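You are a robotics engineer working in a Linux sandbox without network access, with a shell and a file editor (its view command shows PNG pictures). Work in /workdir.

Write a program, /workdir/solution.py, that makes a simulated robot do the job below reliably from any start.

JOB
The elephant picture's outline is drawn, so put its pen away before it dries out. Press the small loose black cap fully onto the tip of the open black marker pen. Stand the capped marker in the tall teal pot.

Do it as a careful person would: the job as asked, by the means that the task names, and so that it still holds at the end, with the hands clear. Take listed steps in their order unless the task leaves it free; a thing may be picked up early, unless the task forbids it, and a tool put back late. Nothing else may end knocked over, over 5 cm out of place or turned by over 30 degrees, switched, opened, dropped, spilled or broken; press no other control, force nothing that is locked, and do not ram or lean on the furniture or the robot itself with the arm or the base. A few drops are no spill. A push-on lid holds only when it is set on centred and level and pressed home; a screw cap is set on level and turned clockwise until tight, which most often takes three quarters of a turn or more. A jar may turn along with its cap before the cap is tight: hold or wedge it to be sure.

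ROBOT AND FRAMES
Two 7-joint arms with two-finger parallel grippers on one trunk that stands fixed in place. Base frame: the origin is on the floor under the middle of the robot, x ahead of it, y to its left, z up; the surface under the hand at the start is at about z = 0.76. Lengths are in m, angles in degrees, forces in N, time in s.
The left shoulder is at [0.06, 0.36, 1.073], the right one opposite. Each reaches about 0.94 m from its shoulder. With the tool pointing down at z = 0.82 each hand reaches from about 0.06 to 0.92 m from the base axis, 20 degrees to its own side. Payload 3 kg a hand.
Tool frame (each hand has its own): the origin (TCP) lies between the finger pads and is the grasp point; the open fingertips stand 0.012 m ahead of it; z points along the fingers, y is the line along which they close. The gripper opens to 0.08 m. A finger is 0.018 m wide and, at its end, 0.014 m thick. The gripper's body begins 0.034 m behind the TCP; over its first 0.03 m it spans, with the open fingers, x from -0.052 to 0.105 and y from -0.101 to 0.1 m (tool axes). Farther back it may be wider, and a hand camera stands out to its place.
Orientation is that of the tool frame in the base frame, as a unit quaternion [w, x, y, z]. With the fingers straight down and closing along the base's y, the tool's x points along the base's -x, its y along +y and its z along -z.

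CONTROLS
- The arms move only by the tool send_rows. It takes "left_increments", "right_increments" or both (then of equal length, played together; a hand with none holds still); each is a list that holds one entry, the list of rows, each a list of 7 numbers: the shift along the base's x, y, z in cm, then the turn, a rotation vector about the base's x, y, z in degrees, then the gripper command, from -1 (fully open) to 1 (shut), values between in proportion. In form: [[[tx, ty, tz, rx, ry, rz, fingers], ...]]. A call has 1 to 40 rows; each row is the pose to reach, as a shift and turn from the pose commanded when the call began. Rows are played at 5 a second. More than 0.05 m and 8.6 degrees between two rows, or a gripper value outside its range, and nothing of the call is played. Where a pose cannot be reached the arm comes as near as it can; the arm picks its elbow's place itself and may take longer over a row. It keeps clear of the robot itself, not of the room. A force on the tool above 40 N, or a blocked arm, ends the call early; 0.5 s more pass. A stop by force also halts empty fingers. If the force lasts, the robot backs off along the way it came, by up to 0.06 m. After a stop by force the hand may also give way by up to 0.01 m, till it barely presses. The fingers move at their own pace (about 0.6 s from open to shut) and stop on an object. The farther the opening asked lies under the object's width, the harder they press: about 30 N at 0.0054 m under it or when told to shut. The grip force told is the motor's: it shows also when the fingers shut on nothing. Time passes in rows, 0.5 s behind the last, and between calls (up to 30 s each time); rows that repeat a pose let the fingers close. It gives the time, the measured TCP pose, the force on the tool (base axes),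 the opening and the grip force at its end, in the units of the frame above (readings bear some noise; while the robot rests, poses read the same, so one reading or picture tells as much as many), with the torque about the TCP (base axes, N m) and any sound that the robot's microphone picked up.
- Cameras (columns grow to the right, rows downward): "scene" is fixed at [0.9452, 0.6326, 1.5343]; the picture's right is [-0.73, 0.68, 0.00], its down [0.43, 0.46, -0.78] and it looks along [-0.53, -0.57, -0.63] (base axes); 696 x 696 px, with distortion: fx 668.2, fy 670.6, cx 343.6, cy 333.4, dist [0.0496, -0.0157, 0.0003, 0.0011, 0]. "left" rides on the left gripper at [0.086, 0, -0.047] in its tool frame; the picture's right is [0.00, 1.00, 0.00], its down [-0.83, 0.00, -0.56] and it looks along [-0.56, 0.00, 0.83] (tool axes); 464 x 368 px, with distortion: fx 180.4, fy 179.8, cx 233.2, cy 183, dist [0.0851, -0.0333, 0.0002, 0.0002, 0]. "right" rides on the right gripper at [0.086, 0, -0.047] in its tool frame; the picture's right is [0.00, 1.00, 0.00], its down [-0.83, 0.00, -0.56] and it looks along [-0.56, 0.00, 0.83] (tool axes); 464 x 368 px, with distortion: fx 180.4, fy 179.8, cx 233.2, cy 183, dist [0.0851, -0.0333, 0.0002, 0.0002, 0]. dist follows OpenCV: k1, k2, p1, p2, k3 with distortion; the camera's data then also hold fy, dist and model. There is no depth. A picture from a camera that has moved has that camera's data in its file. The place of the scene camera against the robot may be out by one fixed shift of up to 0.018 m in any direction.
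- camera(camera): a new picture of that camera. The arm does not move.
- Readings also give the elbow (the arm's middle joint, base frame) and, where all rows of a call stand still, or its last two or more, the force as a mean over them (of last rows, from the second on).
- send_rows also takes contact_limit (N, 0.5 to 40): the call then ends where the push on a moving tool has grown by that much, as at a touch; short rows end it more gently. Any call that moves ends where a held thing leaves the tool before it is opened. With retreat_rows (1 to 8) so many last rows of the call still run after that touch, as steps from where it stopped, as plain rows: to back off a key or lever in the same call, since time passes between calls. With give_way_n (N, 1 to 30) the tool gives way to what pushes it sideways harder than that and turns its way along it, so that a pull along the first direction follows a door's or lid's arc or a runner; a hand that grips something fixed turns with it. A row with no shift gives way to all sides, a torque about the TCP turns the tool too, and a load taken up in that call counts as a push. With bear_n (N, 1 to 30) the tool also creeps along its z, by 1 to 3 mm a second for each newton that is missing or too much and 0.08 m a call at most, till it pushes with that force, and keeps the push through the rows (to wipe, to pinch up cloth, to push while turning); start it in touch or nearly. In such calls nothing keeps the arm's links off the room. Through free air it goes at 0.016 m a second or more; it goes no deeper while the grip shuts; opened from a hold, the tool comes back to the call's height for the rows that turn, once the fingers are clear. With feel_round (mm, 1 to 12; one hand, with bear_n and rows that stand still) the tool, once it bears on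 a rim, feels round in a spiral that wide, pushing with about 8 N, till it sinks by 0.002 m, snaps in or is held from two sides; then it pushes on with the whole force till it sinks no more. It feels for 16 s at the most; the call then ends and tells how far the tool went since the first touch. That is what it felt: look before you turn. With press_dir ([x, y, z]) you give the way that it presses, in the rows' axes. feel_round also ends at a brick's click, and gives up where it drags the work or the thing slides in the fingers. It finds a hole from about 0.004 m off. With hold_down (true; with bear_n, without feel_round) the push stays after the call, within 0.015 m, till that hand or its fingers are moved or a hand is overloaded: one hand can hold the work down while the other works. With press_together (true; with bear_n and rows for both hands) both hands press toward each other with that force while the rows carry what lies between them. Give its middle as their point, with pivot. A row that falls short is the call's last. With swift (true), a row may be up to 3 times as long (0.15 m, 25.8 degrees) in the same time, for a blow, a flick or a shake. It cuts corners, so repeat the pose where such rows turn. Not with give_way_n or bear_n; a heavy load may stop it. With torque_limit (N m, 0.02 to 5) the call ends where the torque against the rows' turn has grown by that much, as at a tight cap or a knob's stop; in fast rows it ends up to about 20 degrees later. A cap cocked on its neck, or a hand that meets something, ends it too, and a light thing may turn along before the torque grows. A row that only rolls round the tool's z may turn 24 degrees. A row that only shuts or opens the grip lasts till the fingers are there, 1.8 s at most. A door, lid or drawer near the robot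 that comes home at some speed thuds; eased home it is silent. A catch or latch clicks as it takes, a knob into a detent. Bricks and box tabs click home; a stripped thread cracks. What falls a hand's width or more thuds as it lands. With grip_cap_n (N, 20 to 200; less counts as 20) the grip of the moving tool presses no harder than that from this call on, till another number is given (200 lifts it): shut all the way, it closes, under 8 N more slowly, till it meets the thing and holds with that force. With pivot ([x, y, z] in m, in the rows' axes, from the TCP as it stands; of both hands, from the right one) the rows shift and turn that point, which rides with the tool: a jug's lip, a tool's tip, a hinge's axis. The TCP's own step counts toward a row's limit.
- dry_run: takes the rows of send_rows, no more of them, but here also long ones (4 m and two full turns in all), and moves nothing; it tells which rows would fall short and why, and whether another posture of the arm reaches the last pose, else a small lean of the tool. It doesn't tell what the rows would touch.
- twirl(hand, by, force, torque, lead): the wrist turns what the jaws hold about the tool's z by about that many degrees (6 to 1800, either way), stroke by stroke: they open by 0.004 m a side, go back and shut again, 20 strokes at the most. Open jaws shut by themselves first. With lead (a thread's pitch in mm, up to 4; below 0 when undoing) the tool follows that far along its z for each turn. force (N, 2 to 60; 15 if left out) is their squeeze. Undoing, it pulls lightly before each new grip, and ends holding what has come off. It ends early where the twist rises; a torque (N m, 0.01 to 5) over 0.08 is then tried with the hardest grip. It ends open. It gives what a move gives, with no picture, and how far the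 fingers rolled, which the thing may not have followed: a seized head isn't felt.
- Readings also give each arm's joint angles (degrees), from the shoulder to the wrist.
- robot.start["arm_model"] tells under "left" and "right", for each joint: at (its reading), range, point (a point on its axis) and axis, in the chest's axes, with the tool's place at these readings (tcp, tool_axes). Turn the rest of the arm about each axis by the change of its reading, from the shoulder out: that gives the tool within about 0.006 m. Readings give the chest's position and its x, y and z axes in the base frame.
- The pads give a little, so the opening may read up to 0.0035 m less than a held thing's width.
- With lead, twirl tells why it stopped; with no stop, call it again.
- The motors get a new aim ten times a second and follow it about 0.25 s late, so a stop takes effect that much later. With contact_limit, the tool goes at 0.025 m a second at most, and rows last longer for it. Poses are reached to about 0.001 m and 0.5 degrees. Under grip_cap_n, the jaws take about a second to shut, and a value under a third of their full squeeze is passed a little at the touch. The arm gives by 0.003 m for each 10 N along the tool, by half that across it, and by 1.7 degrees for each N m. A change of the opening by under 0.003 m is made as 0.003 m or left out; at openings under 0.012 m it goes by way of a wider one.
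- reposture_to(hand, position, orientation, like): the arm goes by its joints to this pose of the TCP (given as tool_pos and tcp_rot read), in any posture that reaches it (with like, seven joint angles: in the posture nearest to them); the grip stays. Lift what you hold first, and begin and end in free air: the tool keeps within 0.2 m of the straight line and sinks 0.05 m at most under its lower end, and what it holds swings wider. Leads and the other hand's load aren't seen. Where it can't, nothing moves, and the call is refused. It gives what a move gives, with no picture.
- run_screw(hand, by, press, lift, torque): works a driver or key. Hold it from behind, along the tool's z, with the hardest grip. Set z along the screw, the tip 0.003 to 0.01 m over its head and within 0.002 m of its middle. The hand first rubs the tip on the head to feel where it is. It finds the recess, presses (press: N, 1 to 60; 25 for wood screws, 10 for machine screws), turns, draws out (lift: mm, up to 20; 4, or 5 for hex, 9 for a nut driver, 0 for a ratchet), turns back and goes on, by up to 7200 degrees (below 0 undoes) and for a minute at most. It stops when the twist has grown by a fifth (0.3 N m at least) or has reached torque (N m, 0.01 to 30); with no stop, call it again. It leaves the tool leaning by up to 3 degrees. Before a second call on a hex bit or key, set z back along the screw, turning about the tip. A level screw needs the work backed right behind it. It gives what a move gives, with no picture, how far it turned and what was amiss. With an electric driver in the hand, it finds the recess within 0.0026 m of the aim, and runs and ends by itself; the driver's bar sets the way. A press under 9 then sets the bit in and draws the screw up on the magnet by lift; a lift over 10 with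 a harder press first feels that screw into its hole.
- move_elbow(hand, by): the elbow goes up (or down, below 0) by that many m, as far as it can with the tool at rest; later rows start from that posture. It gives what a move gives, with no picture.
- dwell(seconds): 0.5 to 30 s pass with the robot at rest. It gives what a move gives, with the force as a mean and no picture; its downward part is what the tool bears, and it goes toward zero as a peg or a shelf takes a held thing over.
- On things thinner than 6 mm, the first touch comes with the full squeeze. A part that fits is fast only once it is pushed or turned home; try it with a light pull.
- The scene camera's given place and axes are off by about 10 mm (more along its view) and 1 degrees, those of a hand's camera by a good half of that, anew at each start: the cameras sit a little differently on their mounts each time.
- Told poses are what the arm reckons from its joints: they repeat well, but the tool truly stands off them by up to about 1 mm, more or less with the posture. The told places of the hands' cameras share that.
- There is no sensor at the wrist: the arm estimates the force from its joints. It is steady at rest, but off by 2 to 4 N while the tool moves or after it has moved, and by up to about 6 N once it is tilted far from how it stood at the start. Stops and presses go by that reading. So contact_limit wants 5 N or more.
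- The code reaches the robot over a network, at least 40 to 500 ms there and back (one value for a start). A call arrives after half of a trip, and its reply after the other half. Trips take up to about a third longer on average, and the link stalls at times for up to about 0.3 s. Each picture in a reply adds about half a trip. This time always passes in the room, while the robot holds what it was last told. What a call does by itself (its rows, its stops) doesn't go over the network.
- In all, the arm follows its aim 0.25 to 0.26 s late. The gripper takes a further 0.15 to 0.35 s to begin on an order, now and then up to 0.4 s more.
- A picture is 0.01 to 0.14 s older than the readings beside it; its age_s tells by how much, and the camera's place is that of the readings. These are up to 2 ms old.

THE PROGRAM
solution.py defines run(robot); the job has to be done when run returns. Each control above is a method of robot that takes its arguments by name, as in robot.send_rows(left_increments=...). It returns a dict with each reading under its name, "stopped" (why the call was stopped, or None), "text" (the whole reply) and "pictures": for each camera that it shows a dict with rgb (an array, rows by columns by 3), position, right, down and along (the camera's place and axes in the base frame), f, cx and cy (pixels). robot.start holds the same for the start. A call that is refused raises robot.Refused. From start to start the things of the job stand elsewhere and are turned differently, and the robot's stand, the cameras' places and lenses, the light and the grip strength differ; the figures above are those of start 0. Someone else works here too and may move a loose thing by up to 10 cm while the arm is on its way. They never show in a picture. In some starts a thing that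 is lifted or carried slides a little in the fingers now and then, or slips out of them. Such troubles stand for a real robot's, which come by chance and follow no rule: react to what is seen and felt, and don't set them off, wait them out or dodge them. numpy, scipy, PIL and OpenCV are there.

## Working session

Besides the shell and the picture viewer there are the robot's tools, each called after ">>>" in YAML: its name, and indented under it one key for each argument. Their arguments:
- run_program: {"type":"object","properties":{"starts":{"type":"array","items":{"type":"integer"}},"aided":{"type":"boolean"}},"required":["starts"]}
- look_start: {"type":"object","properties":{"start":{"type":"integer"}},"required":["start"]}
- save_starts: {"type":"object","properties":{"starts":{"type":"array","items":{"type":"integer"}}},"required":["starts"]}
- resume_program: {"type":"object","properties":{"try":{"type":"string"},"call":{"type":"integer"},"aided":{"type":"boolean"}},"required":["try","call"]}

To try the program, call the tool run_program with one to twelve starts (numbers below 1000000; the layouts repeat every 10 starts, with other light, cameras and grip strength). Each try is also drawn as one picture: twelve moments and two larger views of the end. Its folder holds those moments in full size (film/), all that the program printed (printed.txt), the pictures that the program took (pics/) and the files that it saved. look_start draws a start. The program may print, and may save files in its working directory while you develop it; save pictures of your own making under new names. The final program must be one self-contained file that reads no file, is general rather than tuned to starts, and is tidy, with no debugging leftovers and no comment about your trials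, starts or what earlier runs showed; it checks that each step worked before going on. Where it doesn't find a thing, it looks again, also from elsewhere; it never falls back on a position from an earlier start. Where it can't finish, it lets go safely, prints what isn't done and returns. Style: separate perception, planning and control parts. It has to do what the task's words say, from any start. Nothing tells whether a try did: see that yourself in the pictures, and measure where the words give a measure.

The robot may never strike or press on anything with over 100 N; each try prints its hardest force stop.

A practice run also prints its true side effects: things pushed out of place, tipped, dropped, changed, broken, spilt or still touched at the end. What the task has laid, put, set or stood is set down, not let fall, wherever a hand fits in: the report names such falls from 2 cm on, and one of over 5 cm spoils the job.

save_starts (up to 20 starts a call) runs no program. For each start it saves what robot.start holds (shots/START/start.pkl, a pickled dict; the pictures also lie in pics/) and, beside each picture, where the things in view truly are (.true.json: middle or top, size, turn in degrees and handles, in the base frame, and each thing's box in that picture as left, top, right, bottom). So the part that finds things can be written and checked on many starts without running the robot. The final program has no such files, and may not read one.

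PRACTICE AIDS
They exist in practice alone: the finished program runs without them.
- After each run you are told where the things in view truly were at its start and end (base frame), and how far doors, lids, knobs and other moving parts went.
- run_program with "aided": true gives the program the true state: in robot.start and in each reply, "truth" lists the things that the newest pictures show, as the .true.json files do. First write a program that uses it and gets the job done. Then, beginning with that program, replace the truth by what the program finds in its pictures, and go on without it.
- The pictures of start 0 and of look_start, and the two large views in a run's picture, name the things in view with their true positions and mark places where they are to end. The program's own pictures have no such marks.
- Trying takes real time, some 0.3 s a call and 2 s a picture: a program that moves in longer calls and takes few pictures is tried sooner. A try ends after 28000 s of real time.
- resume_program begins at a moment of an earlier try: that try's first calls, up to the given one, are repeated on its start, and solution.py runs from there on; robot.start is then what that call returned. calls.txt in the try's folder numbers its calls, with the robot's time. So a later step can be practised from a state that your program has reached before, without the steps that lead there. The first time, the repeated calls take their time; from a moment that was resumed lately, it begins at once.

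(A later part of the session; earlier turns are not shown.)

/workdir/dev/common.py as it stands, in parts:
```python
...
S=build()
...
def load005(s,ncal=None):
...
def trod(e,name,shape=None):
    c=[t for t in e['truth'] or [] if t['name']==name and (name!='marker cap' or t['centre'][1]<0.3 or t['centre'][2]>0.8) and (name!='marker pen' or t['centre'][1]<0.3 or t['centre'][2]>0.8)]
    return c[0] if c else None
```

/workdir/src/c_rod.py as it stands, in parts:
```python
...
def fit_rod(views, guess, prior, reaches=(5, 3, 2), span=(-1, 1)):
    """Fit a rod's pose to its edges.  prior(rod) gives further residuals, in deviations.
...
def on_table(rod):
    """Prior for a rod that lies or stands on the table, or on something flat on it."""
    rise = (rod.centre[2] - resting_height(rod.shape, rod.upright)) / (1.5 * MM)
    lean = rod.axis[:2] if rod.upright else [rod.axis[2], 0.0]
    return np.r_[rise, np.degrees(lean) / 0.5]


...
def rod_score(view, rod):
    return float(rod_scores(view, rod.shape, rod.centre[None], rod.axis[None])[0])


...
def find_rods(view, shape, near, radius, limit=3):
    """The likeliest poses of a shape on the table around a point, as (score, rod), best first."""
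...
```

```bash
        self.gap = {hand: self.opening(hand) for hand in HANDS}
        self.held = dict.fromkeys(HANDS)        # rods in their tools' frames
        self.dropped = []                       # rods where they were last held
        pictures = robot.start["pictures"]
        self.cameras = {hand: HandCamera(pictures[hand], self.pose(hand)) for hand in HANDS}
        self.first_views = {hand: self.cameras[hand].view(pictures[hand], self.opening(hand))
                            for hand in HANDS}

    def pose(self, hand):
        w, x, y, z = self.reading[hand + "_tcp_rot"]
        return Pose(np.array(self.reading[hand + "_tool_pos"], float),
                    Rotation.from_quat([x, y, z, w]).as_matrix())

    def opening(self, hand):
        return self.reading[hand + "_opening"]

    def force(self, hand):
        return np.array(self.reading[hand + "_ft_force"], float)

    def heard(self, sound):
        return any("heard" in line and sound in line for line in self.reading["text"].splitlines())

    def load(self, hand):
        """The held rod in the base frame."""
        return self.held[hand].moved(self.pose(hand))

    def look(self, name):
        picture = self.robot.camera(camera=name)["pictures"][name]
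        if name == "scene":
            return View(picture, told_pose(picture))
        return self.cameras[name].view(picture, self.opening(name))

    def _play(self, paths, options):
        """One call of rows; returns why it stopped, or None."""
        rows = {}
        for hand, poses in paths.items():
            start, fingers = self.aim[hand], float(np.clip(1 - self.gap[hand] / 0.04, -1, 1))
            rows[hand + "_increments"] = [[
                (100 * (pose.p - start.p)).tolist() + rotvec_of(pose.R @ start.R.T).tolist()
                + [fingers] for pose in poses]]
        try:
            self.reading = self.robot.send_rows(**rows, **options)
        except self.robot.Refused as refusal:
            raise Setback(f"a move was refused ({refusal})") from refusal
        stopped = self.reading["stopped"]
        astray = stopped or "bear_n" in options or "out of reach" in self.reading["text"]
        for hand, poses in paths.items():
            self.aim[hand] = self.pose(hand) if astray else poses[-1]
        self._check_loads()
        return stopped

    def _check_loads(self):
        lost = [hand for hand in HANDS if self.held[hand] and self.opening(hand) < 5 * MM]
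        for hand in lost:
            self.dropped.append(self.load(hand))
            self.held[hand] = None
        if lost:
            raise Setback(f"the {self.dropped[-1].shape.name} slipped out of the fingers")

    def run(self, goals, step=0.035, rest=0, **options):
        """Move hands together on straight lines; returns why they stopped early, or None."""
        count = max(rows_needed(hand, self.aim[hand], goal, step) for hand, goal in goals.items())
        paths = {hand: path(hand, self.aim[hand], goal, count) + [goal] * rest
                 for hand, goal in goals.items()}
        for first in range(0, count + rest, 40):
            stopped = self._play({h: poses[first:first + 40] for h, poses in paths.items()}, options)
            if stopped:
                return stopped
        return None

    def move(self, hand, goal, step=0.035, rest=0):
        """Move through free air, and check that the hand got there."""
        stopped = self.run({hand: goal}, step, rest)
        reached = self.pose(hand)
        if stopped or length(reached.p - goal.p) > 8 * MM:
            self.aim[hand] = reached
            raise Setback(f"the {hand} hand did not get where it should ({stopped or 'out of reach'})")

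    def touch(self, hand, goal, step=5 * MM, limit=6):
        """Move slowly; returns whether the hand met something on the way."""
        return self.run({hand: goal}, step, contact_limit=limit) is not None

    def rise(self, hand, height):
        if self.aim[hand].p[2] < height - 5 * MM:
            self.run({hand: self.aim[hand].at_height(height)}, step=0.025)

    def travel(self, hand, goal, height=TRAVEL):
        """Up to a safe height, across, and down to the goal."""
        self.rise(hand, height)
        if goal.p[2] < height - 5 * MM:
            self.move(hand, goal.at_height(height))
        self.move(hand, goal)

    def fingers(self, hand, gap):
        self.gap[hand] = gap
        self.run({hand: self.aim[hand]}, rest=2)

    def grip(self, hand, hold, widths):
        """Shut the fingers; returns whether they stopped on something of the right width."""
        self.fingers(hand, 0)
        if widths[0] < self.opening(hand) < widths[1]:
            self.held[hand] = hold
        return self.held[hand] is not None

    def release(self, hand, gap):
        self.held[hand] = None
        self.fingers(hand, gap)


EOF
cat > src/f_job.py <<'EOF'
# ========================================================================= the job

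WIDTHS = {PEN: (7 * MM, 10.6 * MM), MARKER: (7 * MM, 12.4 * MM), CAP: (9.5 * MM, 14.5 * MM)}


class Job:
    def __init__(self, robot):
        self.body = Body(robot)
        self.views = []                                 # of the table, the newest last
        self.leads = {PEN: [], CAP: [], MARKER: []}     # places worth a close look
        self.moves = dict.fromkeys(self.leads, 0)       # how often each was laid elsewhere
        self.pot = None
        self.meetings_tried = 0
        self.capped = self.potted = False

    # ------------------------------------------------------------------ looking

    def look(self, hand):
        view = self.body.look(hand)
        self.views = self.views[-11:] + [view]
        return view

    def make_room(self, hand):
        """Send the other hand to its own side."""
        body, idle = self.body, other(hand)
        goal = rest_pose(idle, body.held[idle] is not None)
        if length(body.aim[idle].p - goal.p) > 0.02:
            body.travel(idle, goal)

    def look_out(self, hand, pose):
        self.make_room(hand)
        if not self.body.held[hand]:
            self.body.gap[hand] = 0.08
        self.body.travel(hand, pose)
        return self.look(hand)

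    def survey(self):
        """Look over the table, find where the hands' cameras sit, and note what is where."""
        body = self.body
        goals = dict(lookouts()[:2])
        body.gap = dict.fromkeys(HANDS, 0.08)
        body.run(goals)
        self.views = list(body.first_views.values())
        for hand in HANDS:
            views = [body.first_views[hand], self.look(hand)]
            if body.cameras[hand].calibrate(views) < 0.55:
                views.append(self.look_out(hand, goals[hand].at_height(TRAVEL)))
                if body.cameras[hand].calibrate(views) < 0.35:
                    raise GiveUp(f"the {hand} camera does not show its fingers")
        for shape in (PEN, CAP):
            found = [item for view in self.views for item in find_rods(view, shape, [0.6, 0], 0.6)]
            self.leads[shape] = ranked_places(found, self.views)
        sightings = [find_pot(view, [0.6, 0], 0.6) for view in self.views + [body.look("scene")]]
        self.pot = next((point for score, point in sightings if score > POT_SCORE), None)

    def inspect(self, shape, point):
        """Look closely at a place from two sides; returns the rod there, or None."""
        hand = CAP_HAND if shape is CAP else PEN_HAND
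        if overreach(hand, tool_down(at_height(point, TRAVEL), -TOOL_X)) > 0.1:
            hand = other(hand)
        self.empty(hand)
        poses = viewpoints(hand, point, self.safe_height(point), 35)
        views = [self.look_out(hand, pose) for pose in poses]
        rod = confirm_rod(views, shape, point, 0.18)
        if rod is None and confirm_rod(views[1:], shape, point, 0.18):
            rod = confirm_rod([views[1], self.look_out(hand, poses[0])], shape, point, 0.18)
        return rod

    def safe_height(self, *points):
        """TCP height for crossing between these points: higher where the pot is near."""
        line = np.linspace(points[0], points[-1], 12)
        if self.pot is not None and np.linalg.norm((line - self.pot)[:, :2], axis=1).min() > 0.2:
            return TABLE + 0.12
        return TRAVEL

    def find(self, shape):
        """The rod on the table: first where it is thought to be, then from all lookouts."""
        visited = []
        for lookout in [None] + lookouts():
            if lookout:
                view = self.look_out(*lookout)
                self.leads[shape] = ranked_places(find_rods(view, shape, [0.6, 0], 0.7), [view])
            for point in self.leads[shape][:3]:
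                if all(length((point - old)[:2]) > 0.05 for old in visited):
                    visited.append(point)
                    rod = self.inspect(shape, point)
                    if rod:
                        self.leads[shape] = [rod.centre]
                        return rod
        raise GiveUp(f"the {shape.name} is nowhere to be seen")

    def find_again(self, hand, rod, radius):
        """The rod as the hand's camera shows it now; a setback if it is no longer there."""
        view = self.look(hand)
        again, shares = fit_rod([view], rod, on_table)
        if shares[0] < 0.45 or length(again.centre - rod.centre) > radius:
            raise Setback(f"the {rod.shape.name} is no longer where it was")
        return again

    # ------------------------------------------------------- taking and putting

    def pick(self, hand, pose, rod):
        body = self.body
        self.make_room(hand)
        body.gap[hand] = 0.036 if rod.upright else 0.024
        body.travel(hand, pose.shifted(0.055 * UP), self.safe_height(body.aim[hand].p, pose.p))
        seen = self.find_again(hand, rod, 8 * MM)
        pose, rod = follow(pose, rod, seen), seen
        body.move(hand, pose.shifted(0.045 * UP))
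        if body.touch(hand, pose.shifted((0 if rod.upright else 5 * MM) * UP)):
            raise Setback(f"the fingers met something above the {rod.shape.name}")
        seen = self.find_again(hand, rod, 8 * MM)
        if rod.upright:
            pose, rod = follow(pose, rod, seen), seen
            body.move(hand, pose)
        elif body.touch(hand, pose.shifted(-4 * MM * UP), step=1.5 * MM, limit=5):
            body.move(hand, body.aim[hand].shifted(0.8 * MM * UP))
        else:
            body.move(hand, pose)
        hold = rod.moved(body.pose(hand).inverse())
        hold = Rod(hold.shape, hold.centre * [1, 0, 1], unit(hold.axis * [1, 0, 1]))
        if not body.grip(hand, hold, WIDTHS[rod.shape]):
            body.release(hand, 0.024)
            raise Setback(f"the fingers did not close on the {rod.shape.name}")
        body.rise(hand, self.safe_height(pose.p))

    def empty(self, hand):
        """Set what the hand holds on a clear spot of the table."""
        body = self.body
        hold = body.held[hand]
        if hold is None:
            return
        plan = plan_set_down(hand, hold, body.pose(hand), self.views, self.pot)
        if plan is None:
            raise GiveUp(f"there is no clear spot for the {hold.shape.name}")
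        pose, rod = plan
        self.make_room(hand)
        body.travel(hand, pose.shifted(0.03 * UP), self.safe_height(body.aim[hand].p, pose.p))
        if not body.touch(hand, pose.shifted(5 * MM * UP)):
            body.touch(hand, pose.shifted(-6 * MM * UP), step=1.5 * MM, limit=5)
        body.release(hand, 0.036 if rod.upright else 0.022)
        self.leads[hold.shape] = [rod.centre]
        self.moves[hold.shape] += 1
        body.rise(hand, self.safe_height(pose.p))

    def fetch(self, shape):
        """Get a rod into its own hand, held fit for the join; lay it elsewhere first if need be."""
        taker = CAP_HAND if shape is CAP else PEN_HAND
        for _ in range(4):
            rod = self.find(shape)
            plan = plan_grasp(rod, self.views, self.pot, 0.03 + 0.15 * self.moves[shape])
            if plan is None:
                raise GiveUp(f"the {shape.name} lies where no hand can take it")
            hand, pose = plan
            self.empty(hand)
            self.pick(hand, pose, rod)
            if ready_to_join(hand, self.body.held[hand]):
                return
            self.empty(hand)
        raise Setback(f"the {taker} hand found no good hold on the {shape.name}")

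    # ------------------------------------------------------------------ joining

    def meet(self):
        """Bring the held pen to a meeting, with the other hand standing off on its axis."""
        body = self.body
        cap = body.held[CAP_HAND] or CAP_IN_HAND
        meetings = plan_meetings(abs(cap.axis[2]) < 0.7, self.pot)
        meeting = meetings[self.meetings_tried % len(meetings)]
        self.meetings_tried += 1
        pen_pose = meeting.pen_pose(body.held[PEN_HAND])
        self.make_room(CAP_HAND)
        body.travel(CAP_HAND, meeting.cap_pose(cap, body.held[PEN_HAND].moved(pen_pose), -0.09))
        body.move(PEN_HAND, pen_pose)
        return meeting

    def gauge(self, meeting):
        """Hold the cap beside the pen and measure both holds with both cameras."""
        body = self.body
        aside = 18 * MM * (meeting.beside + meeting.below)
        for depth in (-0.03, 0.024):
            pose = meeting.cap_pose(body.held[CAP_HAND], body.load(PEN_HAND), depth)
            body.move(CAP_HAND, pose.shifted(aside), step=0.02, rest=1)
        views = [body.look(hand) for hand in HANDS]
        tools = dict(zip(HANDS, (view.tool for view in views)))
        pen, pen_share = fit_held(views, tools[PEN_HAND], body.held[PEN_HAND], (-6 * MM, 1))
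        cap, cap_share = fit_held(views, tools[CAP_HAND], body.held[CAP_HAND], (6 * MM, 1))
        body.move(CAP_HAND, body.aim[CAP_HAND].shifted(0.04 * meeting.axis), step=0.02)
        if min(pen_share, cap_share) < 0.4:
            raise Setback("the cameras do not show pen and cap clearly")
        body.held[PEN_HAND], body.held[CAP_HAND] = pen, cap

    def depth(self):
        """How deep the pen's tip is in the cap."""
        pen = self.body.load(PEN_HAND)
        return (pen.front - self.body.load(CAP_HAND).front) @ pen.axis

    def slide_on(self, meeting):
        """Slide the cap over the tip, up to its bead; returns whether it snapped home already."""
        body = self.body
        pen = body.load(PEN_HAND)
        body.move(CAP_HAND, meeting.cap_pose(body.held[CAP_HAND], pen, -6 * MM), step=0.01)
        body.touch(CAP_HAND, meeting.cap_pose(body.held[CAP_HAND], pen, HOME_DEPTH - 3 * MM), 3 * MM)
        for width in (3, 4):
            if body.heard("snap") or self.depth() > HOME_DEPTH - 7 * MM:
                break
            body.run({CAP_HAND: body.aim[CAP_HAND]}, rest=9, bear_n=8, feel_round=width,
                     press_dir=(-pen.axis).tolist())
        if not body.heard("snap") and self.depth() < HOME_DEPTH - 7 * MM:
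            raise Setback("the cap caught on the pen's tip")
        return body.heard("snap")

    def press(self):
        """Push in small steps; returns whether the cap snapped home."""
        body = self.body
        axis = body.load(PEN_HAND).axis
        for _ in range(24):
            body.run({CAP_HAND: body.aim[CAP_HAND].shifted(-2 * MM * axis)}, rest=1)
            if body.heard("snap"):
                return True
            if body.force(CAP_HAND) @ axis > 34 or self.depth() > HOME_DEPTH + 6 * MM:
                break
        return False

    def relax(self):
        """Take the strain out of the two arms, without pulling."""
        body = self.body
        strain = sum(sign * (body.pose(hand).p - body.aim[hand].p)
                     for hand, sign in ((CAP_HAND, 1), (PEN_HAND, -1)))
        body.run({CAP_HAND: body.aim[CAP_HAND].shifted(0.85 * strain)}, step=4 * MM, rest=1)

    def part(self):
        """Draw the cap's hand back along the pen, if the two hands are close."""
        body = self.body
        if length(body.pose(CAP_HAND).p - body.pose(PEN_HAND).p) < 0.17:
            axis = body.pose(PEN_HAND).R[:, 0]
            if body.held[PEN_HAND]:
                axis = body.load(PEN_HAND).axis
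            body.run({CAP_HAND: body.aim[CAP_HAND].shifted(0.09 * axis)}, step=0.012)

    def join(self):
        body = self.body
        meeting = self.meet()
        try:
            self.gauge(meeting)
            if not all(ready_to_join(hand, body.held[hand]) for hand in HANDS):
                raise Setback("pen or cap has shifted too far in the fingers")
            if not (self.slide_on(meeting) or self.press()):
                self.relax()
                raise Setback("the cap did not snap home")
        except Setback:
            self.part()
            raise
        self.capped = True
        self.relax()
        self.pass_on()

    def pass_on(self):
        """Leave the capped marker to the hand that holds its cap."""
        body = self.body
        cap = body.held[CAP_HAND]
        body.held[CAP_HAND] = Rod(MARKER, cap.point(CAP.front - HOME_DEPTH + PEN.front), -cap.axis)
        tool = body.aim[PEN_HAND]
        body.release(PEN_HAND, 0.04)
        body.move(PEN_HAND, tool.shifted(tool.R @ [-0.02, 0, -0.05]), step=0.02)
        self.make_room(CAP_HAND)

    # ------------------------------------------------------------------ the pot

    def locate_pot(self, height):
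        """Find the pot's rim from close by: where it is thought to be, then from all lookouts."""
        body = self.body
        for lookout in [None] + lookouts():
            if lookout:
                hand, pose = lookout
                score, point = find_pot(self.look_out(hand, pose), [0.6, 0], 0.7)
                self.pot = point if score > POT_SCORE else None
            if self.pot is not None:
                self.make_room(CAP_HAND)
                pose = pot_pose(body.held[CAP_HAND], self.pot, height)
                body.travel(CAP_HAND, pose.shifted(-0.04 * pose.R[:, 0]), pose.p[2])
                score, point = find_pot(self.look(CAP_HAND), self.pot, 0.2)
                if score > POT_SCORE:
                    self.pot = point
                    return
        raise GiveUp("the teal pot is nowhere to be seen")

    def check_pot(self):
        score, point = find_pot(self.look(CAP_HAND), self.pot, 0.15)
        moved = length(point - self.pot) > 12 * MM
        if score > POT_SCORE:
            self.pot = point
        if moved or score < POT_SCORE:
            raise Setback("the pot is no longer where it was")

    def measure_marker(self):
        """Hold the marker upright and check that the pen hangs in its cap."""
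        body = self.body
        height = TABLE + POT_HEIGHT + 0.035
        body.rise(CAP_HAND, height + 0.13)
        body.move(CAP_HAND, pot_pose(body.held[CAP_HAND], body.aim[CAP_HAND].p, height))
        view = self.look(CAP_HAND)
        hold, share = fit_held([view], view.tool, body.held[CAP_HAND], (-1, 44 * MM))
        if share > 0.45:
            body.held[CAP_HAND] = hold

    def stand_in_pot(self):
        body = self.body
        rim = TABLE + POT_HEIGHT
        self.measure_marker()
        self.locate_pot(rim + 0.04)
        hold = body.held[CAP_HAND]
        body.move(CAP_HAND, pot_pose(hold, self.pot, rim + 0.015), step=0.02)
        self.check_pot()
        if body.touch(CAP_HAND, pot_pose(hold, self.pot, TABLE + 0.02)):
            raise Setback("the marker met something above the pot's floor")
        self.check_pot()
        if not body.touch(CAP_HAND, pot_pose(hold, self.pot, TABLE - 0.01), 2 * MM, 5):
            raise Setback("the marker did not reach the pot's floor")
        foot, tool = body.load(CAP_HAND).point(MARKER.stations[0]), body.aim[CAP_HAND]
        lean = turn(14 * unit(at_height(tool.R[:, 1], 0)))
        body.move(CAP_HAND, Pose(foot + lean @ (tool.p - foot) + MM * UP, lean @ tool.R), 8 * MM)
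        body.release(CAP_HAND, 0.04)
        self.potted = True
        body.rise(CAP_HAND, rim + 0.12)
        self.look(CAP_HAND)

    # ------------------------------------------------------------ the whole job

    def next_step(self):
        body = self.body
        while body.dropped:
            rod = body.dropped.pop()
            self.leads[MARKER if self.capped else rod.shape] = [rod.centre]
        for hand in HANDS:
            hold = body.held[hand]
            if hold and hold.shape is not MARKER and not ready_to_join(hand, hold):
                self.empty(hand)
        if self.capped:
            self.stand_in_pot()
        elif not body.held[PEN_HAND]:
            self.fetch(PEN)
        elif not body.held[CAP_HAND]:
            self.fetch(CAP)
        else:
            self.join()

    def do(self):
        self.survey()
        for _ in range(30):
            try:
                self.next_step()
            except Setback as setback:
                print(f"Trying again: {setback}.")
            if self.potted:
                return
        raise GiveUp("too many steps went wrong")

    def withdraw(self):
        """Put down whatever is still held, and take the hands clear."""
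        for hand in HANDS:
            try:
                self.empty(hand)
                self.body.travel(hand, rest_pose(hand, False))
            except (Setback, GiveUp) as trouble:
                print(f"While clearing the {hand} hand: {trouble}.")


def run(robot):
    job = Job(robot)
    try:
        job.do()
        print("Done: the capped marker stands in the teal pot.")
    except (GiveUp, Setback) as trouble:
        left = "the marker is not in the pot" if job.capped else "the marker is not capped or put away"
        print(f"Not done: {left}, because {trouble}.")
    job.withdraw()
EOF
python3 - <<'EOF'
p='/workdir/src/c_rod.py'; s=open(p).read()
s=s.replace('''def confirm_rod(''','''def ranked_places(found, views):
    """The distinct places of found rods, the ones that the views bear out best first."""
    def support(item):
        score, rod = item
        others = [max(rod_score(view, Rod(rod.shape, rod.centre + shift, rod.axis))
                      for shift in level_grid([0, 0], 4 * MM, 4 * MM - 1e-9, 0).reshape(-1, 3))
                  for view in views if view.shows(rod.centre)]
        return 0.5 * (score + np.mean(others or [score]))

    places = []
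    for score, rod in sorted(found, key=support, reverse=True):
        if score > 0.4 and all(length(rod.centre - place) > 0.05 for place in places):
            places.append(rod.centre)
    return places


def confirm_rod(''')
s=s.replace('def find_pot(','POT_SCORE = 0.42\n\n\ndef find_pot(')
open(p,'w').write(s)
p='/workdir/src/d_plan.py'; s=open(p).read()
s=s.replace("TOOL_X, TOOL_Y, TOOL_Z = np.eye(3)\n","TOOL_X, TOOL_Y, TOOL_Z = np.eye(3)\nCAP_IN_HAND = Rod(CAP, -CAP_GRIP * TOOL_Z, TOOL_Z)\n")
open(p,'w').write(s)
EOF
cat > src/z_dev.py <<'EOF'


# ---- development wrapper (not in the final file)
import pickle, traceback
np.set_printoptions(precision=1, suppress=True, linewidth=200)
_LOG = []; _TXT = open('dev.txt', 'w')
def _p(*a): print(*a, file=_TXT, flush=True)
def _h(r): return r and f"{r.shape.name} {r.centre*1000} ax {np.degrees(r.axis)}"
def _wrap(cls, name, after=None):
    f = getattr(cls, name)
    def g(self, *a, **k):
        b = self.body
        _p(f"[{b.reading['t']}] > {name}", *[x.name if isinstance(x, Shape) else (x*1000 if isinstance(x, np.ndarray) else x) for x in a if isinstance(x, (str, Shape, np.ndarray))])
        try: r = f(self, *a, **k)
        except Exception as e:
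            _p(f"[{b.reading['t']}] ! {name}: {e}"); raise
        if after: _p(f"[{b.reading['t']}] < {name}", after(self, r))
        return r
    setattr(cls, name, g)
def _st(s, r):
    b = s.body; ax = b.load(PEN_HAND).axis
    return f"{r} depth {s.depth()*1000:.1f} F {b.force('left')@ax:.1f} {b.force('right')@ax:.1f} grip {b.reading['left_grasp_force']} {b.reading['right_grasp_force']}"
_wrap(Job, 'survey', lambda s, r: (s.pot, {k.name: np.array(v)*1000 for k, v in s.leads.items()}, [(c.mount.p-c.told_mount.p)*1000 for c in s.body.cameras.values()]).__repr__().replace('\n', '').replace('array', '').replace('  ', ''))
_wrap(Job, 'inspect', lambda s, r: _h(r))
_wrap(Job, 'pick', lambda s, r: [(_h(s.body.held[h]), s.body.opening(h)) for h in HANDS if s.body.held[h]])
_wrap(Job, 'gauge', lambda s, r: [_h(s.body.held[h]) for h in HANDS])
_wrap(Job, 'slide_on', _st); _wrap(Job, 'press', _st); _wrap(Job, 'relax', _st)
_wrap(Job, 'measure_marker', lambda s, r: _h(s.body.held['left']))
_wrap(Job, 'locate_pot', lambda s, r: s.pot*1000)
for _n in ('meet', 'stand_in_pot', 'pass_on'): _wrap(Job, _n)
_fh = fit_held
def fit_held(views, tool, hold, span):
    r = _fh(views, tool, hold, span); _p('   fit_held', _h(hold), '->', _h(r[0]), round(r[1], 2))
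    _LOG.append(dict(kind='held', n=[v.n for v in views], tool=(tool.p, tool.R), hold=(hold.shape.name, hold.centre, hold.axis), span=span, out=(r[0].centre, r[0].axis))); return r
_look = Body.look
def _l(self, name):
    class R:
        def camera(_, camera):
            o = rob.camera(camera=camera); _.o = o; return o
    rob = self.robot; self.robot = r = R()
    try: v = _look(self, name)
    finally: self.robot = rob
    v.n = len(_LOG)
    _LOG.append(dict(kind='pic', cam=name, t=self.reading['t'], pic=r.o['pictures'][name], truth=r.o.get('truth'), camera=(v.camera.p, v.camera.R), tool=v.tool and (v.tool.p, v.tool.R), opening=v.opening, who=[f.name for f in traceback.extract_stack()[-9:-1] if f.name not in ('g', '<listcomp>')]))
    return v
Body.look = _l
_pl = Body._play
def _play2(self, paths, options):
    try: return _pl(self, paths, options)
    finally:
        o = self.reading; x = [l[:110] for l in o['text'].split('\n') if 'heard' in l or 'out of reach' in l]
        if o['stopped'] or x or 'bear_n' in options: _p('   call', o['t'], list(paths), options.keys(), (o['stopped'] or '')[:90], x, [self.pose(h).p*1000 for h in paths])
Body._play = _play2
_run = run
def run(robot):
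    try: _run(robot)
    finally: pickle.dump(_LOG, open('log.pkl', 'wb'))
EOF
cat > mk.sh <<'EOF'
#!/bin/sh
# ./mk.sh [extra files]: join the parts into solution.py
cd /workdir; cat src/[a-y]_*.py "$@" > solution.py; python3 -m py_compile solution.py && wc -l solution.py
EOF
chmod +x mk.sh; ./mk.sh src/z_dev.py; cd dev; python3 t3.py | grep -v pot
```

```text
1366 solution.py
('pen', 'start', 'right') 77/0/93 0/65/85 95/0/77 70/0/55 75/72/68 79/0/39 94/0/86 0/0/66 90/87/100 87/0/63 96/0/96 77/0/60
('cap', 'start', 'right') 100/0/53 100/0/52 100/69/34 97/0/29 90/0/46 72/0/26 100/0/44 59/0/0 100/0/55 70/0/37 100/0/59 94/0/43
('pen', 'survey', 'left') 97/0/69 72/0/55 0/0/53 100/59/67 100/94/62 100/0/93 100/100/84 72/0/55 100/94/70 0/0/62 100/0/66 100/0/89
('cap', 'survey', 'left') 100/100/39 100/100/50 100/100/79 100/100/38 100/100/47 100/100/50 100/100/62 100/100/46 100/100/56 100/100/50 100/100/32 100/100/54
('pen', 'survey', 'right') 98/96/71 80/75/66 99/99/89 82/70/76 77/0/89 93/87/53 98/92/86 96/83/69 93/0/100 87/74/71 99/97/93 86/72/73
('cap', 'survey', 'right') 100/100/53 80/52/38 100/100/71 81/53/37 76/0/25 91/100/45 100/0/40 100/100/57 100/0/46 72/67/30 100/100/75 68/64/55
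('pen', 'penhover', 'right') 88/58/37 90/42/39 89/58/28 83/37/45 92/61/37 91/46/35 86/46/34 90/45/53 84/33/29 88/0/42 89/41/29 59/37/26 93/66/0 84/45/50 89/39/0 94/52/34 80/49/0 82/54/38 90/41/0 67/46/45 90/47/35 89/51/0 74/47/54 77/0/62
('cap', 'caphover', 'left') 100/0/56 100/93/0 89/0/49 100/89/0 89/47/38 98/98/0 87/65/45 100/100/0 92/49/0 100/99/0 78/0/63 100/96/0 92/47/0 100/79/0 81/0/0 97/93/0 98/0/40 100/100/0 99/0/0 100/100/0 75/0/54 99/99/0 67/40/60 80/78/0
('confirm', 'pen') ([1, -1, 0], 0, 0.8) ([1, -1, 0], 1, 0.8) ([0, 0, 0], 1, 0.8) ([0, 0, 0], 0, 0.7) ([-1, 0, -1], 0, 0.6) ([0, 1, -1], 0, 0.5) ([0, 0, 0], 0, 0.7) ([0, -1, 0], 1, 0.8) None ([0, 1, 0], 1, 0.6) ([1, 0, 0], 0, 0.7) ([0, 0, 0], 0, 0.7)
('confirm', 'cap') ([0, 1, 0], 0, 0.2) ([-1, 1, 0], 0, 0.3) ([1, 2, 1], 0, 0.2) ([1, 1, 1], 0, 0.2) ([0, 1, 1], 0, 0.2) ([0, 1, 1], 0, 0.2) ([0, 0, 1], 0, 0.2) ([-1, 1, 1], 0, 0.2) ([1, 2, 1], 0, 0.2) ([1, 2, 1], 0, 0.2) ([0, 1, 1], 0, 0.2) ([1, 1, 1], 0, 0.2)
```

```bash
cd /workdir/dev; cat > t8.py <<'EOF'
from common import *
L,c,st=load005(8,('survey',)); E=[e for e in L if e['tag']=='penhover']; V=[e['view'] for e in E]; t=trod(E[1],'marker pen'); print(t)
for sc,g in S.find_rods(V[-1],S.PEN,t['centre'],0.17):
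    r,q=S.fit_rod(V[-1:],g,S.on_table,reaches=(5,3)); r2,q2=S.fit_rod(V,r,S.on_table)
    print(round(sc,2),g.centre*1000,g.axis,r.centre*1000,q,r2.centre*1000,q2,[S.rod_score(v,r2) for v in V],S.on_table(r2))
EOF
python3 t8.py
```

```text
{'name': 'marker pen', 'centre': [0.693, -0.18, 0.765], 'size': [0.011, 0.011, 0.131], 'yaw': 75.0, 'tilt': 90, 'foot_top_z': [0.759, 0.772]}
0.79 [ 696.58 -178.73  764.75] [-0.98  0.21  0.  ] [ 694.31 -176.62  764.51] [np.float64(0.4166666666666667)] [ 694.2  -176.62  764.57] [np.float64(0.4583333333333333), np.float64(0.425)] [0.7301439910502743, 0.6789246357255849] [-0.12  0.03  0.  ]
0.45 [ 693.06 -179.52  764.75] [ 0.95 -0.31  0.  ] [ 694.98 -179.67  763.85] [np.float64(0.6916666666666667)] [ 694.   -179.57  764.47] [np.float64(0.6083333333333333), np.float64(0.6833333333333333)] [0.3227228242497389, 0.529150781291543] [-0.18  0.34  0.  ]
0.41 [773.73 -39.39 764.75] [0.99 0.1  0.  ] [773.39 -42.24 764.55] [np.float64(0.4)] [762.06 -39.62 760.97] [np.float64(0.49166666666666664), np.float64(0.4044943820224719)] [0.04814006002719098, 0.1310690046761846] [-2.52 -0.34  0.  ]
```

>>> run_program:
  starts: [0,2,7]
  aided: true

```text
start 0: the program ran to its end; ended at 106 s after 81 calls; force stops 0; side effects: none; picture: runs/007_start0/film.png
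truly, at the start (base frame, m): marker pen middle [0.743, -0.079, 0.765], turned 75.0 degrees; brush pot middle [0.413, 0.37, 0.81], turned -8.0 degrees; paint jar middle [0.758, -0.127, 0.779], turned -118.0 degrees; marker cap middle [0.57, -0.039, 0.781], turned -90.0 degrees; blank board middle [0.68, 0.36, 0.762], turned -97.0 degrees; paint jar lid middle [0.772, -0.177, 0.77], turned -90.0 degrees; elephant picture middle [0.731, -0.221, 0.762], turned -107.0 degrees; paint jar lid middle [0.879, -0.186, 0.795], turned -104.0 degrees; marker cap middle [0.642, 0.484, 0.766], turned 85.0 degrees; paint jar lid middle [0.897, -0.124, 0.795], turned -91.0 degrees; paint jar lid middle [0.888, -0.062, 0.795], turned -78.0 degrees; flat paintbrush middle [0.668, -0.303, 0.767], turned 45.0 degrees; blue marker pen middle [0.695, 0.48, 0.766], turned 85.0 degrees; marker cap middle [0.632, 0.51, 0.766], turned 92.0 degrees; paint jar lid middle [0.879, 0.0, 0.795], turned -115.0 degrees; stick-on mirror middle [0.632, 0.119, 0.762], turned -90.0 degrees
truly, at the end (base frame, m): marker pen middle [0.743, -0.079, 0.765], turned 75.0 degrees; brush pot middle [0.413, 0.37, 0.81], turned -8.0 degrees; tape roll middle [0.63, -0.387, 0.763], turned 96.0 degrees; eraser middle [0.62, -0.5, 0.766], turned -65.0 degrees; marker cap middle [0.642, 0.484, 0.766], turned 85.0 degrees; marker cap middle [0.632, 0.51, 0.766], turned 92.0 degrees; blank board middle [0.68, 0.36, 0.762], turned -97.0 degrees; flat paintbrush middle [0.668, -0.303, 0.767], turned 45.0 degrees; blue marker pen middle [0.695, 0.48, 0.766], turned 85.0 degrees; red marker pen middle [0.685, 0.512, 0.766], turned 92.0 degrees; pencil middle [0.734, -0.392, 0.763], turned -14.0 degrees; mixing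 cup middle [0.75, -0.445, 0.776], turned -90.0 degrees; elephant picture middle [0.731, -0.221, 0.762], turned -107.0 degrees; rinsing glass middle [0.85, -0.455, 0.803], turned -90.0 degrees; craft dryer middle [0.769, -0.632, 0.783], turned 160.0 degrees; stick-on mirror middle [0.632, 0.119, 0.762], turned -90.0 degrees
truly, parts that move: dryer switch slides from 0 (shut) to 16 (open) mm: -0 at the start, -0 to -0 on the way, -0 at the end; painting turntable turns from 0 (shut) to 360 (open) degrees: 0 at the start, 0 to 0 on the way, 0 at the end
Trying again: the right hand did not get where it should (out of reach).
Trying again: the right hand did not get where it should (out of reach).
Trying again: the right hand did not get where it should (out of reach).
Trying again: the right hand did not get where it should (out of reach).
Trying again: the right hand did not get where it should (out of reach).
Trying again: the right hand did not get where it should (out of reach).
Trying again: the right hand did not get where it should (out of reach).
Trying again: the right hand did not get where it should (out of reach).
Trying again: the right hand did not get where it should (out of reach).
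Trying again: the right hand did not get where it should (out of reach).
Trying again: the right hand did not get where it should (out of reach).
Trying again: the right hand did not get where it should (out of reach).
Trying again: the right hand did not get where it should (out of reach).
Trying again: the right hand did not get where it should (out of reach).
Trying again: the right hand did not get where it should (out of reach).
Trying again: the right hand did not get where it should (out of reach).
Trying again: the right hand did not get where it should (out of reach).
Trying again: the right hand did not get where it should (out of reach).
Trying again: the right hand did not get where it should (out of reach).
Trying again: the right hand did not get where it should (out of reach).
Trying again: the right hand did not get where it should (out of reach).
Trying again: the right hand did not get where it should (out of reach).
Trying again: the right hand did not get where it should (out of reach).
Trying again: the right hand did not get where it should (out of reach).
Trying again: the right hand did not get where it should (out of reach).
Trying again: the right hand did not get where it should (out of reach).
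Trying again: the right hand did not get where it should (out of reach).
Trying again: the right hand did not get where it should (out of reach).
Trying again: the right hand did not get where it should (out of reach).
Trying again: the right hand did not get where it should (out of reach).
Not done: the marker is not capped or put away, because too many steps went wrong.

start 2: the program ran to its end; ended at 297 s after 185 calls; force stops 0; side effects: none; picture: runs/007_start2/film.png
truly, at the start (base frame, m): marker pen middle [0.793, -0.08, 0.765], turned 75.0 degrees; brush pot middle [0.527, 0.212, 0.81], turned -18.0 degrees; marker cap middle [0.62, -0.039, 0.781], turned -90.0 degrees; flat paintbrush middle [0.718, -0.304, 0.767], turned 45.0 degrees; tape roll middle [0.68, -0.387, 0.763], turned 96.0 degrees; stick-on mirror middle [0.682, 0.118, 0.762], turned -90.0 degrees; stick-on mirror middle [0.709, 0.124, 0.762], turned -90.0 degrees; elephant picture middle [0.781, -0.221, 0.762], turned -107.0 degrees; backing card middle [0.7, 0.1, 0.76], turned -78.0 degrees; stick-on mirror middle [0.691, 0.075, 0.762], turned -90.0 degrees; stick-on mirror middle [0.718, 0.081, 0.762], turned -90.0 degrees; blank board middle [0.73, 0.36, 0.762], turned -97.0 degrees; paint jar middle [0.807, -0.127, 0.779], turned -118.0 degrees; paint jar lid middle [0.822, -0.177, 0.77], turned -90.0 degrees; pencil middle [0.784, -0.392, 0.763], turned -14.0 degrees
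truly, at the end (base frame, m): marker pen middle [0.52, -0.34, 0.765], turned -88.0 degrees; brush pot middle [0.527, 0.212, 0.81], turned -18.0 degrees; tape roll middle [0.68, -0.387, 0.763], turned 96.0 degrees; eraser middle [0.67, -0.5, 0.766], turned -65.0 degrees; marker cap middle [0.692, 0.484, 0.766], turned 85.0 degrees; marker cap middle [0.682, 0.51, 0.766], turned 92.0 degrees; blank board middle [0.73, 0.36, 0.762], turned -97.0 degrees; flat paintbrush middle [0.718, -0.304, 0.767], turned 45.0 degrees; blue marker pen middle [0.745, 0.48, 0.766], turned 85.0 degrees; red marker pen middle [0.735, 0.512, 0.766], turned 92.0 degrees; pencil middle [0.784, -0.392, 0.763], turned -14.0 degrees; mixing cup middle [0.8, -0.445, 0.776], turned -90.0 degrees; elephant picture middle [0.781, -0.221, 0.762], turned -107.0 degrees; stick-on mirror middle [0.682, 0.118, 0.762], turned -90.0 degrees; dryer switch middle [0.826, -0.635, 0.81], slid to -0.0 (shut 0.0, open 0.016); stick-on mirror middle [0.709, 0.124, 0.762], turned -90.0 degrees
truly, parts that move: painting turntable turns from 0 (shut) to 360 (open) degrees: 0 at the start, 0 to 0 on the way, 0 at the end; dryer switch slides from 0 (shut) to 16 (open) mm: -0 at the start, -0 to -0 on the way, -0 at the end; shavings drawer slides from 0 (shut) to 52 (open) mm: -0 at the start, -0 to -0 on the way, -0 at the end
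Trying again: the cap slipped out of the fingers.
Not done: the marker is not capped or put away, because the cap is nowhere to be seen.

start 7: the program ran to its end; ended at 426 s after 243 calls; force stops 0; side effects: none; picture: runs/007_start7/film.png
truly, at the start (base frame, m): marker pen middle [0.793, -0.079, 0.765], turned 75.0 degrees; brush pot middle [0.458, 0.314, 0.81], turned 173.0 degrees; marker cap middle [0.62, -0.039, 0.781], turned -90.0 degrees; stick-on mirror middle [0.691, 0.076, 0.762], turned -90.0 degrees
truly, at the end (base frame, m): marker pen middle [0.48, -0.18, 0.765], turned 113.0 degrees; brush pot middle [0.458, 0.314, 0.81], turned 173.0 degrees; tape roll middle [0.68, -0.387, 0.763], turned 96.0 degrees; eraser middle [0.67, -0.5, 0.766], turned -65.0 degrees; blank board middle [0.73, 0.36, 0.762], turned -97.0 degrees; flat paintbrush middle [0.718, -0.303, 0.767], turned 45.0 degrees; pencil middle [0.784, -0.392, 0.763], turned -14.0 degrees; mixing cup middle [0.8, -0.445, 0.776], turned -90.0 degrees; elephant picture middle [0.781, -0.221, 0.762], turned -107.0 degrees; stick-on mirror middle [0.682, 0.119, 0.762], turned -90.0 degrees; dryer switch middle [0.826, -0.635, 0.81], slid to -0.0 (shut 0.0, open 0.016); stick-on mirror middle [0.709, 0.124, 0.762], turned -90.0 degrees; colouring pencil middle [0.721, -0.723, 0.763], turned -2.0 degrees; rinsing glass middle [0.9, -0.455, 0.803], turned -90.0 degrees; craft dryer middle [0.819, -0.632, 0.783], turned 160.0 degrees; backing card middle [0.7, 0.1, 0.76], turned -78.0 degrees
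truly, parts that move: painting turntable turns from 0 (shut) to 360 (open) degrees: 0 at the start, 0 to 0 on the way, 0 at the end; dryer switch slides from 0 (shut) to 16 (open) mm: -0 at the start, -0 to -0 on the way, -0 at the end; shavings drawer slides from 0 (shut) to 52 (open) mm: -0 at the start, -0 to -0 on the way, -0 at the end
Trying again: the cap is no longer where it was.
Trying again: the cap caught on the pen's tip.
Trying again: pen or cap has shifted too far in the fingers.
Trying again: the cap slipped out of the fingers.
Not done: the marker is not capped or put away, because the cap is nowhere to be seen.
```

```bash
cd /workdir/runs; head -20 007_start0/dev.txt | cut -c1-330; echo; head -40 007_start2/dev.txt | cut -c1-260; echo; head -90 007_start7/dev.txt | cut -c1-260
```

```text
[0.0] > survey
[2.2] < survey (([0.4, 0.4, 0.9]), {'pen': ([[ 744.9,-83. ,764.8], [ 712.4, -388. ,764.8], [ 675.7,508.1,764.8]]), 'cap': ([[570. , -40. , 781. ], [772.5, -92.5, 781. ]]), 'capped marker': ([], dtype=float64)}, [([-2.6, -3.1,5.7]), ([-3.1, -1.4,0.6])])
[2.2] > inspect pen [744.9 -83.  764.8]
[23.2] < inspect None
[23.2] > inspect pen [ 712.4 -388.   764.8]
[33.2] < inspect None
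[33.2] > inspect pen [675.7 508.1 764.8]
[45.7] < inspect None
[77.6] > inspect pen [ 305.  -392.   764.8]
   call 81.7 ['right'] dict_keys([])  ['right hand out of reach, approached as far as the arm can: row 9 (row 9: joint 2, 4 at its end (1 is at the sh'] [array([ 299.5, -346.3,  947.1])]
[81.7] ! inspect: the right hand did not get where it should (out of reach)
[81.7] > inspect pen [ 305.  -392.   764.8]
   call 82.5 ['right'] dict_keys([])  ['right hand out of reach, approached as far as the arm can: row 1 (row 1: joint 2, 4 at its end (1 is at the sh'] [array([ 299.9, -349.9,  946. ])]
[82.5] ! inspect: the right hand did not get where it should (out of reach)
[82.5] > inspect pen [ 305.  -392.   764.8]
   call 83.2 ['right'] dict_keys([])  ['right hand out of reach, approached as far as the arm can: row 1 (row 1: joint 2, 4 at its end (1 is at the sh'] [array([ 300.4, -352.8,  945.1])]
[83.2] ! inspect: the right hand did not get where it should (out of reach)
[83.2] > inspect pen [ 305.  -392.   764.8]
   call 84.0 ['right'] dict_keys([])  ['right hand out of reach, approached as far as the arm can: row 1 (row 1: joint 2, 4 at its end (1 is at the sh'] [array([ 300.1, -356.2,  943.3])]
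[84.0] ! inspect: the right hand did not get where it should (out of reach)

[0.0] > survey
[2.1] < survey (([0.5, 0.2, 0.9]), {'pen': ([[ 792.4,-83. ,764.8], [ 724.3,504.4,764.8], [ 759.9, -388. ,764.8], [ 824.3, -396.9,764.8], [ 651.5,-64.7,764.8]]), 'cap': ([[620. , -40. , 781. ], [670. , 122.5, 781. ], [692.5, 502.5, 765.5], [832.5, -95. , 765.5]
[2.1] > inspect pen [792.4 -83.  764.8]
[19.0] < inspect pen [794.6 -80.  763.6] ax [-55.2  15.2  -0.1]
[19.0] > pick right
   call 29.4 ['right'] dict_keys(['contact_limit']) stopped in row 7 (right hand): the force on the tool changed by as much as was asked; the  [] [array([790.5, -78.6, 772.3])]
[33.8] < pick [('pen [-4.2 -0.   8.7] ax [57.3  0.  -0.4]', 0.0094)]
   call 41.0 ['right'] dict_keys(['contact_limit']) stopped in row 4 (right hand): the force on the tool changed by as much as was asked; the  [] [array([716.5, -22. , 777.3])]
[44.5] > inspect pen [720.  -20.  764.8]
[54.6] < inspect pen [720.8 -20.  763.8] ax [51.1 25.9 -0.1]
[54.6] > pick right
   call 69.8 ['right'] dict_keys(['contact_limit']) stopped in row 7 (right hand): the force on the tool changed by as much as was asked; the  [] [array([699.1, -29.9, 772.4])]
[74.3] < pick [('pen [22.3  0.   8.1] ax [57.3  0.   0.3]', 0.0094)]
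[74.3] > inspect cap [620. -40. 781.]
[92.1] < inspect cap [620.4 -39.2 780. ] ax [ -0.1   0.1 -57.3]
[92.1] > pick left
   call 104.2 ['left'] dict_keys([]) stopped in row 4 (left hand): the held thing left the tool; the commanded pose is now the  [] [array([619.7, -38.3, 871.4])]
[104.2] ! pick: the cap slipped out of the fingers
[104.2] > inspect cap [620.  -38.9 862.7]
[114.7] < inspect None
[119.4] > inspect cap [687.5 497.5 765.5]
[129.9] < inspect None
[135.9] > inspect cap [ 727.5 -157.5  765.5]
[151.0] < inspect None
[151.0] > inspect cap [ 827.5 -192.5  765.5]
   call 164.0 ['right'] dict_keys(['contact_limit']) stopped in row 6 (right hand): the force on the tool changed by as much as was asked; the  [] [array([ 543. , -338.9,  773.4])]
[178.2] < inspect None
[178.2] > inspect cap [ 737.5 -617.5  765.5]
[190.6] < inspect None
[196.3] > inspect cap [997.5 320.  765.5]
[206.3] < inspect None
[206.3] > inspect cap [942.5 370.  765.5]
[221.6] < inspect None
[226.1] > inspect cap [672.5 125.  781. ]
[235.4] < inspect None
[240.2] > inspect cap [ 820.  -405.   765.5]
[249.5] < inspect None
[267.0] > inspect cap [765.  507.5 765.5]
[277.3] < inspect None
[277.3] > inspect cap [ 975.  -345.   765.5]

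[0.0] > survey
[1.5] < survey (([0.5, 0.3, 0.9]), {'pen': ([[ 792.4,-85.5,764.8], [ 730.7,505.6,764.8], [ 754.9, -388. ,764.8], [ 655.1,-68.9,764.8], [ 616.5,-28.6,764.8]]), 'cap': ([[620. , -37.5, 781. ], [480. , 335. , 765.5], [757.5, -72.5, 765.5], [815. , -92.5, 765.5]])
[1.5] > inspect pen [792.4 -85.5 764.8]
[18.2] < inspect pen [793.5 -80.4 763. ] ax [-55.2  15.2  -0.3]
[18.2] > pick right
   call 28.5 ['right'] dict_keys(['contact_limit']) stopped in row 6 (right hand): the force on the tool changed by as much as was asked; the  [] [array([789.1, -78.7, 772. ])]
[33.0] < pick [('pen [-4.1 -0.   8.8] ax [57.3 -0.  -0.1]', 0.0095)]
   call 40.7 ['right'] dict_keys(['contact_limit']) stopped in row 7 (right hand): the force on the tool changed by as much as was asked; the  [] [array([716.9, -21.9, 774.4])]
[44.2] > inspect pen [720.  -20.  764.8]
[54.2] < inspect pen [720.9 -19.8 762.8] ax [50.9 26.2  0. ]
[54.2] > pick right
   call 69.2 ['right'] dict_keys(['contact_limit']) stopped in row 6 (right hand): the force on the tool changed by as much as was asked; the  [] [array([701.8, -30.5, 772. ])]
[73.4] < pick [('pen [22.1 -0.   7.7] ax [57.3 -0.   0. ]', 0.0095)]
[73.4] > inspect cap [620.  -37.5 781. ]
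[91.2] < inspect cap [618.7 -39.3 782.8] ax [  0.   -0.  -57.3]
[91.2] > pick left
[98.3] ! pick: the cap is no longer where it was
[98.3] > inspect cap [618.7 -39.3 782.8]
[109.9] < inspect cap [618.8 -39.7 782. ] ax [  0.   -0.1 -57.3]
[109.9] > pick left
[121.6] < pick [('cap [-0.3 -0.  10.7] ax [-0.  -0.  57.3]', 0.0118), ('pen [22.1 -0.   7.7] ax [57.3 -0.   0. ]', 0.0095)]
[121.6] > meet
[128.2] > gauge
   fit_held pen [22.1 -0.   7.7] ax [57.3 -0.   0. ] -> pen [15.  -0.1 14.8] ax [56.7 -0.6  8.2] 0.59
   fit_held cap [-0.3 -0.  10.7] ax [-0.  -0.  57.3] -> cap [-0.7 -0.  12.2] ax [-1.7 -0.2 57.3] 0.5
[136.6] < gauge ['cap [-0.7 -0.  12.2] ax [-1.7 -0.2 57.3]', 'pen [15.  -0.1 14.8] ax [56.7 -0.6  8.2]']
[136.6] > slide_on
   call 139.3 ['left'] dict_keys(['contact_limit']) stopped in row 4 (left hand): the force on the tool changed by as much as was asked; the c [] [array([555.5, -26.4, 967.6])]
   call 146.7 ['left'] dict_keys(['bear_n', 'feel_round', 'press_dir']) stopped in row 10 (left hand): it sank and bears again, or is held from two sides; the com [] [array([561.5, -30.5, 963.3])]
   call 164.1 ['left'] dict_keys(['bear_n', 'feel_round', 'press_dir'])  [] [array([561.7, -35.6, 960.7])]
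[164.1] ! slide_on: the cap caught on the pen's tip
[166.4] > meet
[174.8] > gauge
   fit_held pen [15.  -0.1 14.8] ax [56.7 -0.6  8.2] -> pen [ 5.2  0.2 12.9] ax [56.5 -1.4  9.7] 0.62
   fit_held cap [-0.7 -0.  12.2] ax [-1.7 -0.2 57.3] -> cap [ 1.6  0.5 11.3] ax [-1.2 -0.  57.3] 0.53
[183.9] < gauge ['cap [ 1.6  0.5 11.3] ax [-1.2 -0.  57.3]', 'pen [ 5.2  0.2 12.9] ax [56.5 -1.4  9.7]']
   call 191.6 ['left'] dict_keys([]) stopped in row 19 (left hand): the held thing left the tool; the commanded pose is now the ['heard: thud'] [array([579.7, 328.9, 917.2])]
   call 202.0 ['right'] dict_keys(['contact_limit']) stopped in row 6 (right hand): the force on the tool changed by as much as was asked; the  [] [array([ 649.6, -202.8,  775.8])]
[205.5] > inspect pen [ 640.  -200.   764.8]
[215.4] < inspect pen [ 627.1 -208.8  762.6] ax [55.7 13.4 -0.3]
[215.4] > pick right
   call 230.3 ['right'] dict_keys(['contact_limit']) stopped in row 5 (right hand): the force on the tool changed by as much as was asked; the  [] [array([ 602.2, -215.3,  772.1])]
[234.8] < pick [('pen [26.8  0.   8.9] ax [57.3  0.  -0.4]', 0.0095)]
[234.8] > inspect cap [578.1 329.2 905.9]
[246.8] < inspect None
[249.9] > inspect cap [477.5 270.  781. ]
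[255.3] < inspect None
[255.3] > inspect cap [480.  337.5 765.5]
[262.0] < inspect None
[262.0] > inspect cap [700.  500.  765.5]
[273.0] < inspect None
[278.7] > inspect cap [ 735.  -617.5  765.5]
   call 287.0 ['right'] dict_keys(['contact_limit']) stopped in row 7 (right hand): the force on the tool changed by as much as was asked; the  [] [array([ 505.3, -169.7,  773.9])]
[302.6] < inspect None
[302.6] > inspect cap [ 812.5 -175.   765.5]
[314.6] < inspect None
[314.6] > inspect cap [ 615.  -175.   765.5]
[330.5] < inspect None
[340.1] > inspect cap [955.  337.5 765.5]
[354.1] < inspect None
[362.2] > inspect cap [ 817.5 -407.5  765.5]
[378.1] < inspect None
[395.4] > inspect cap [680. 115. 781.]
[404.5] < inspect None
[404.5] > inspect cap [ 982.5 -345.   765.5]
[419.8] < inspect None
```

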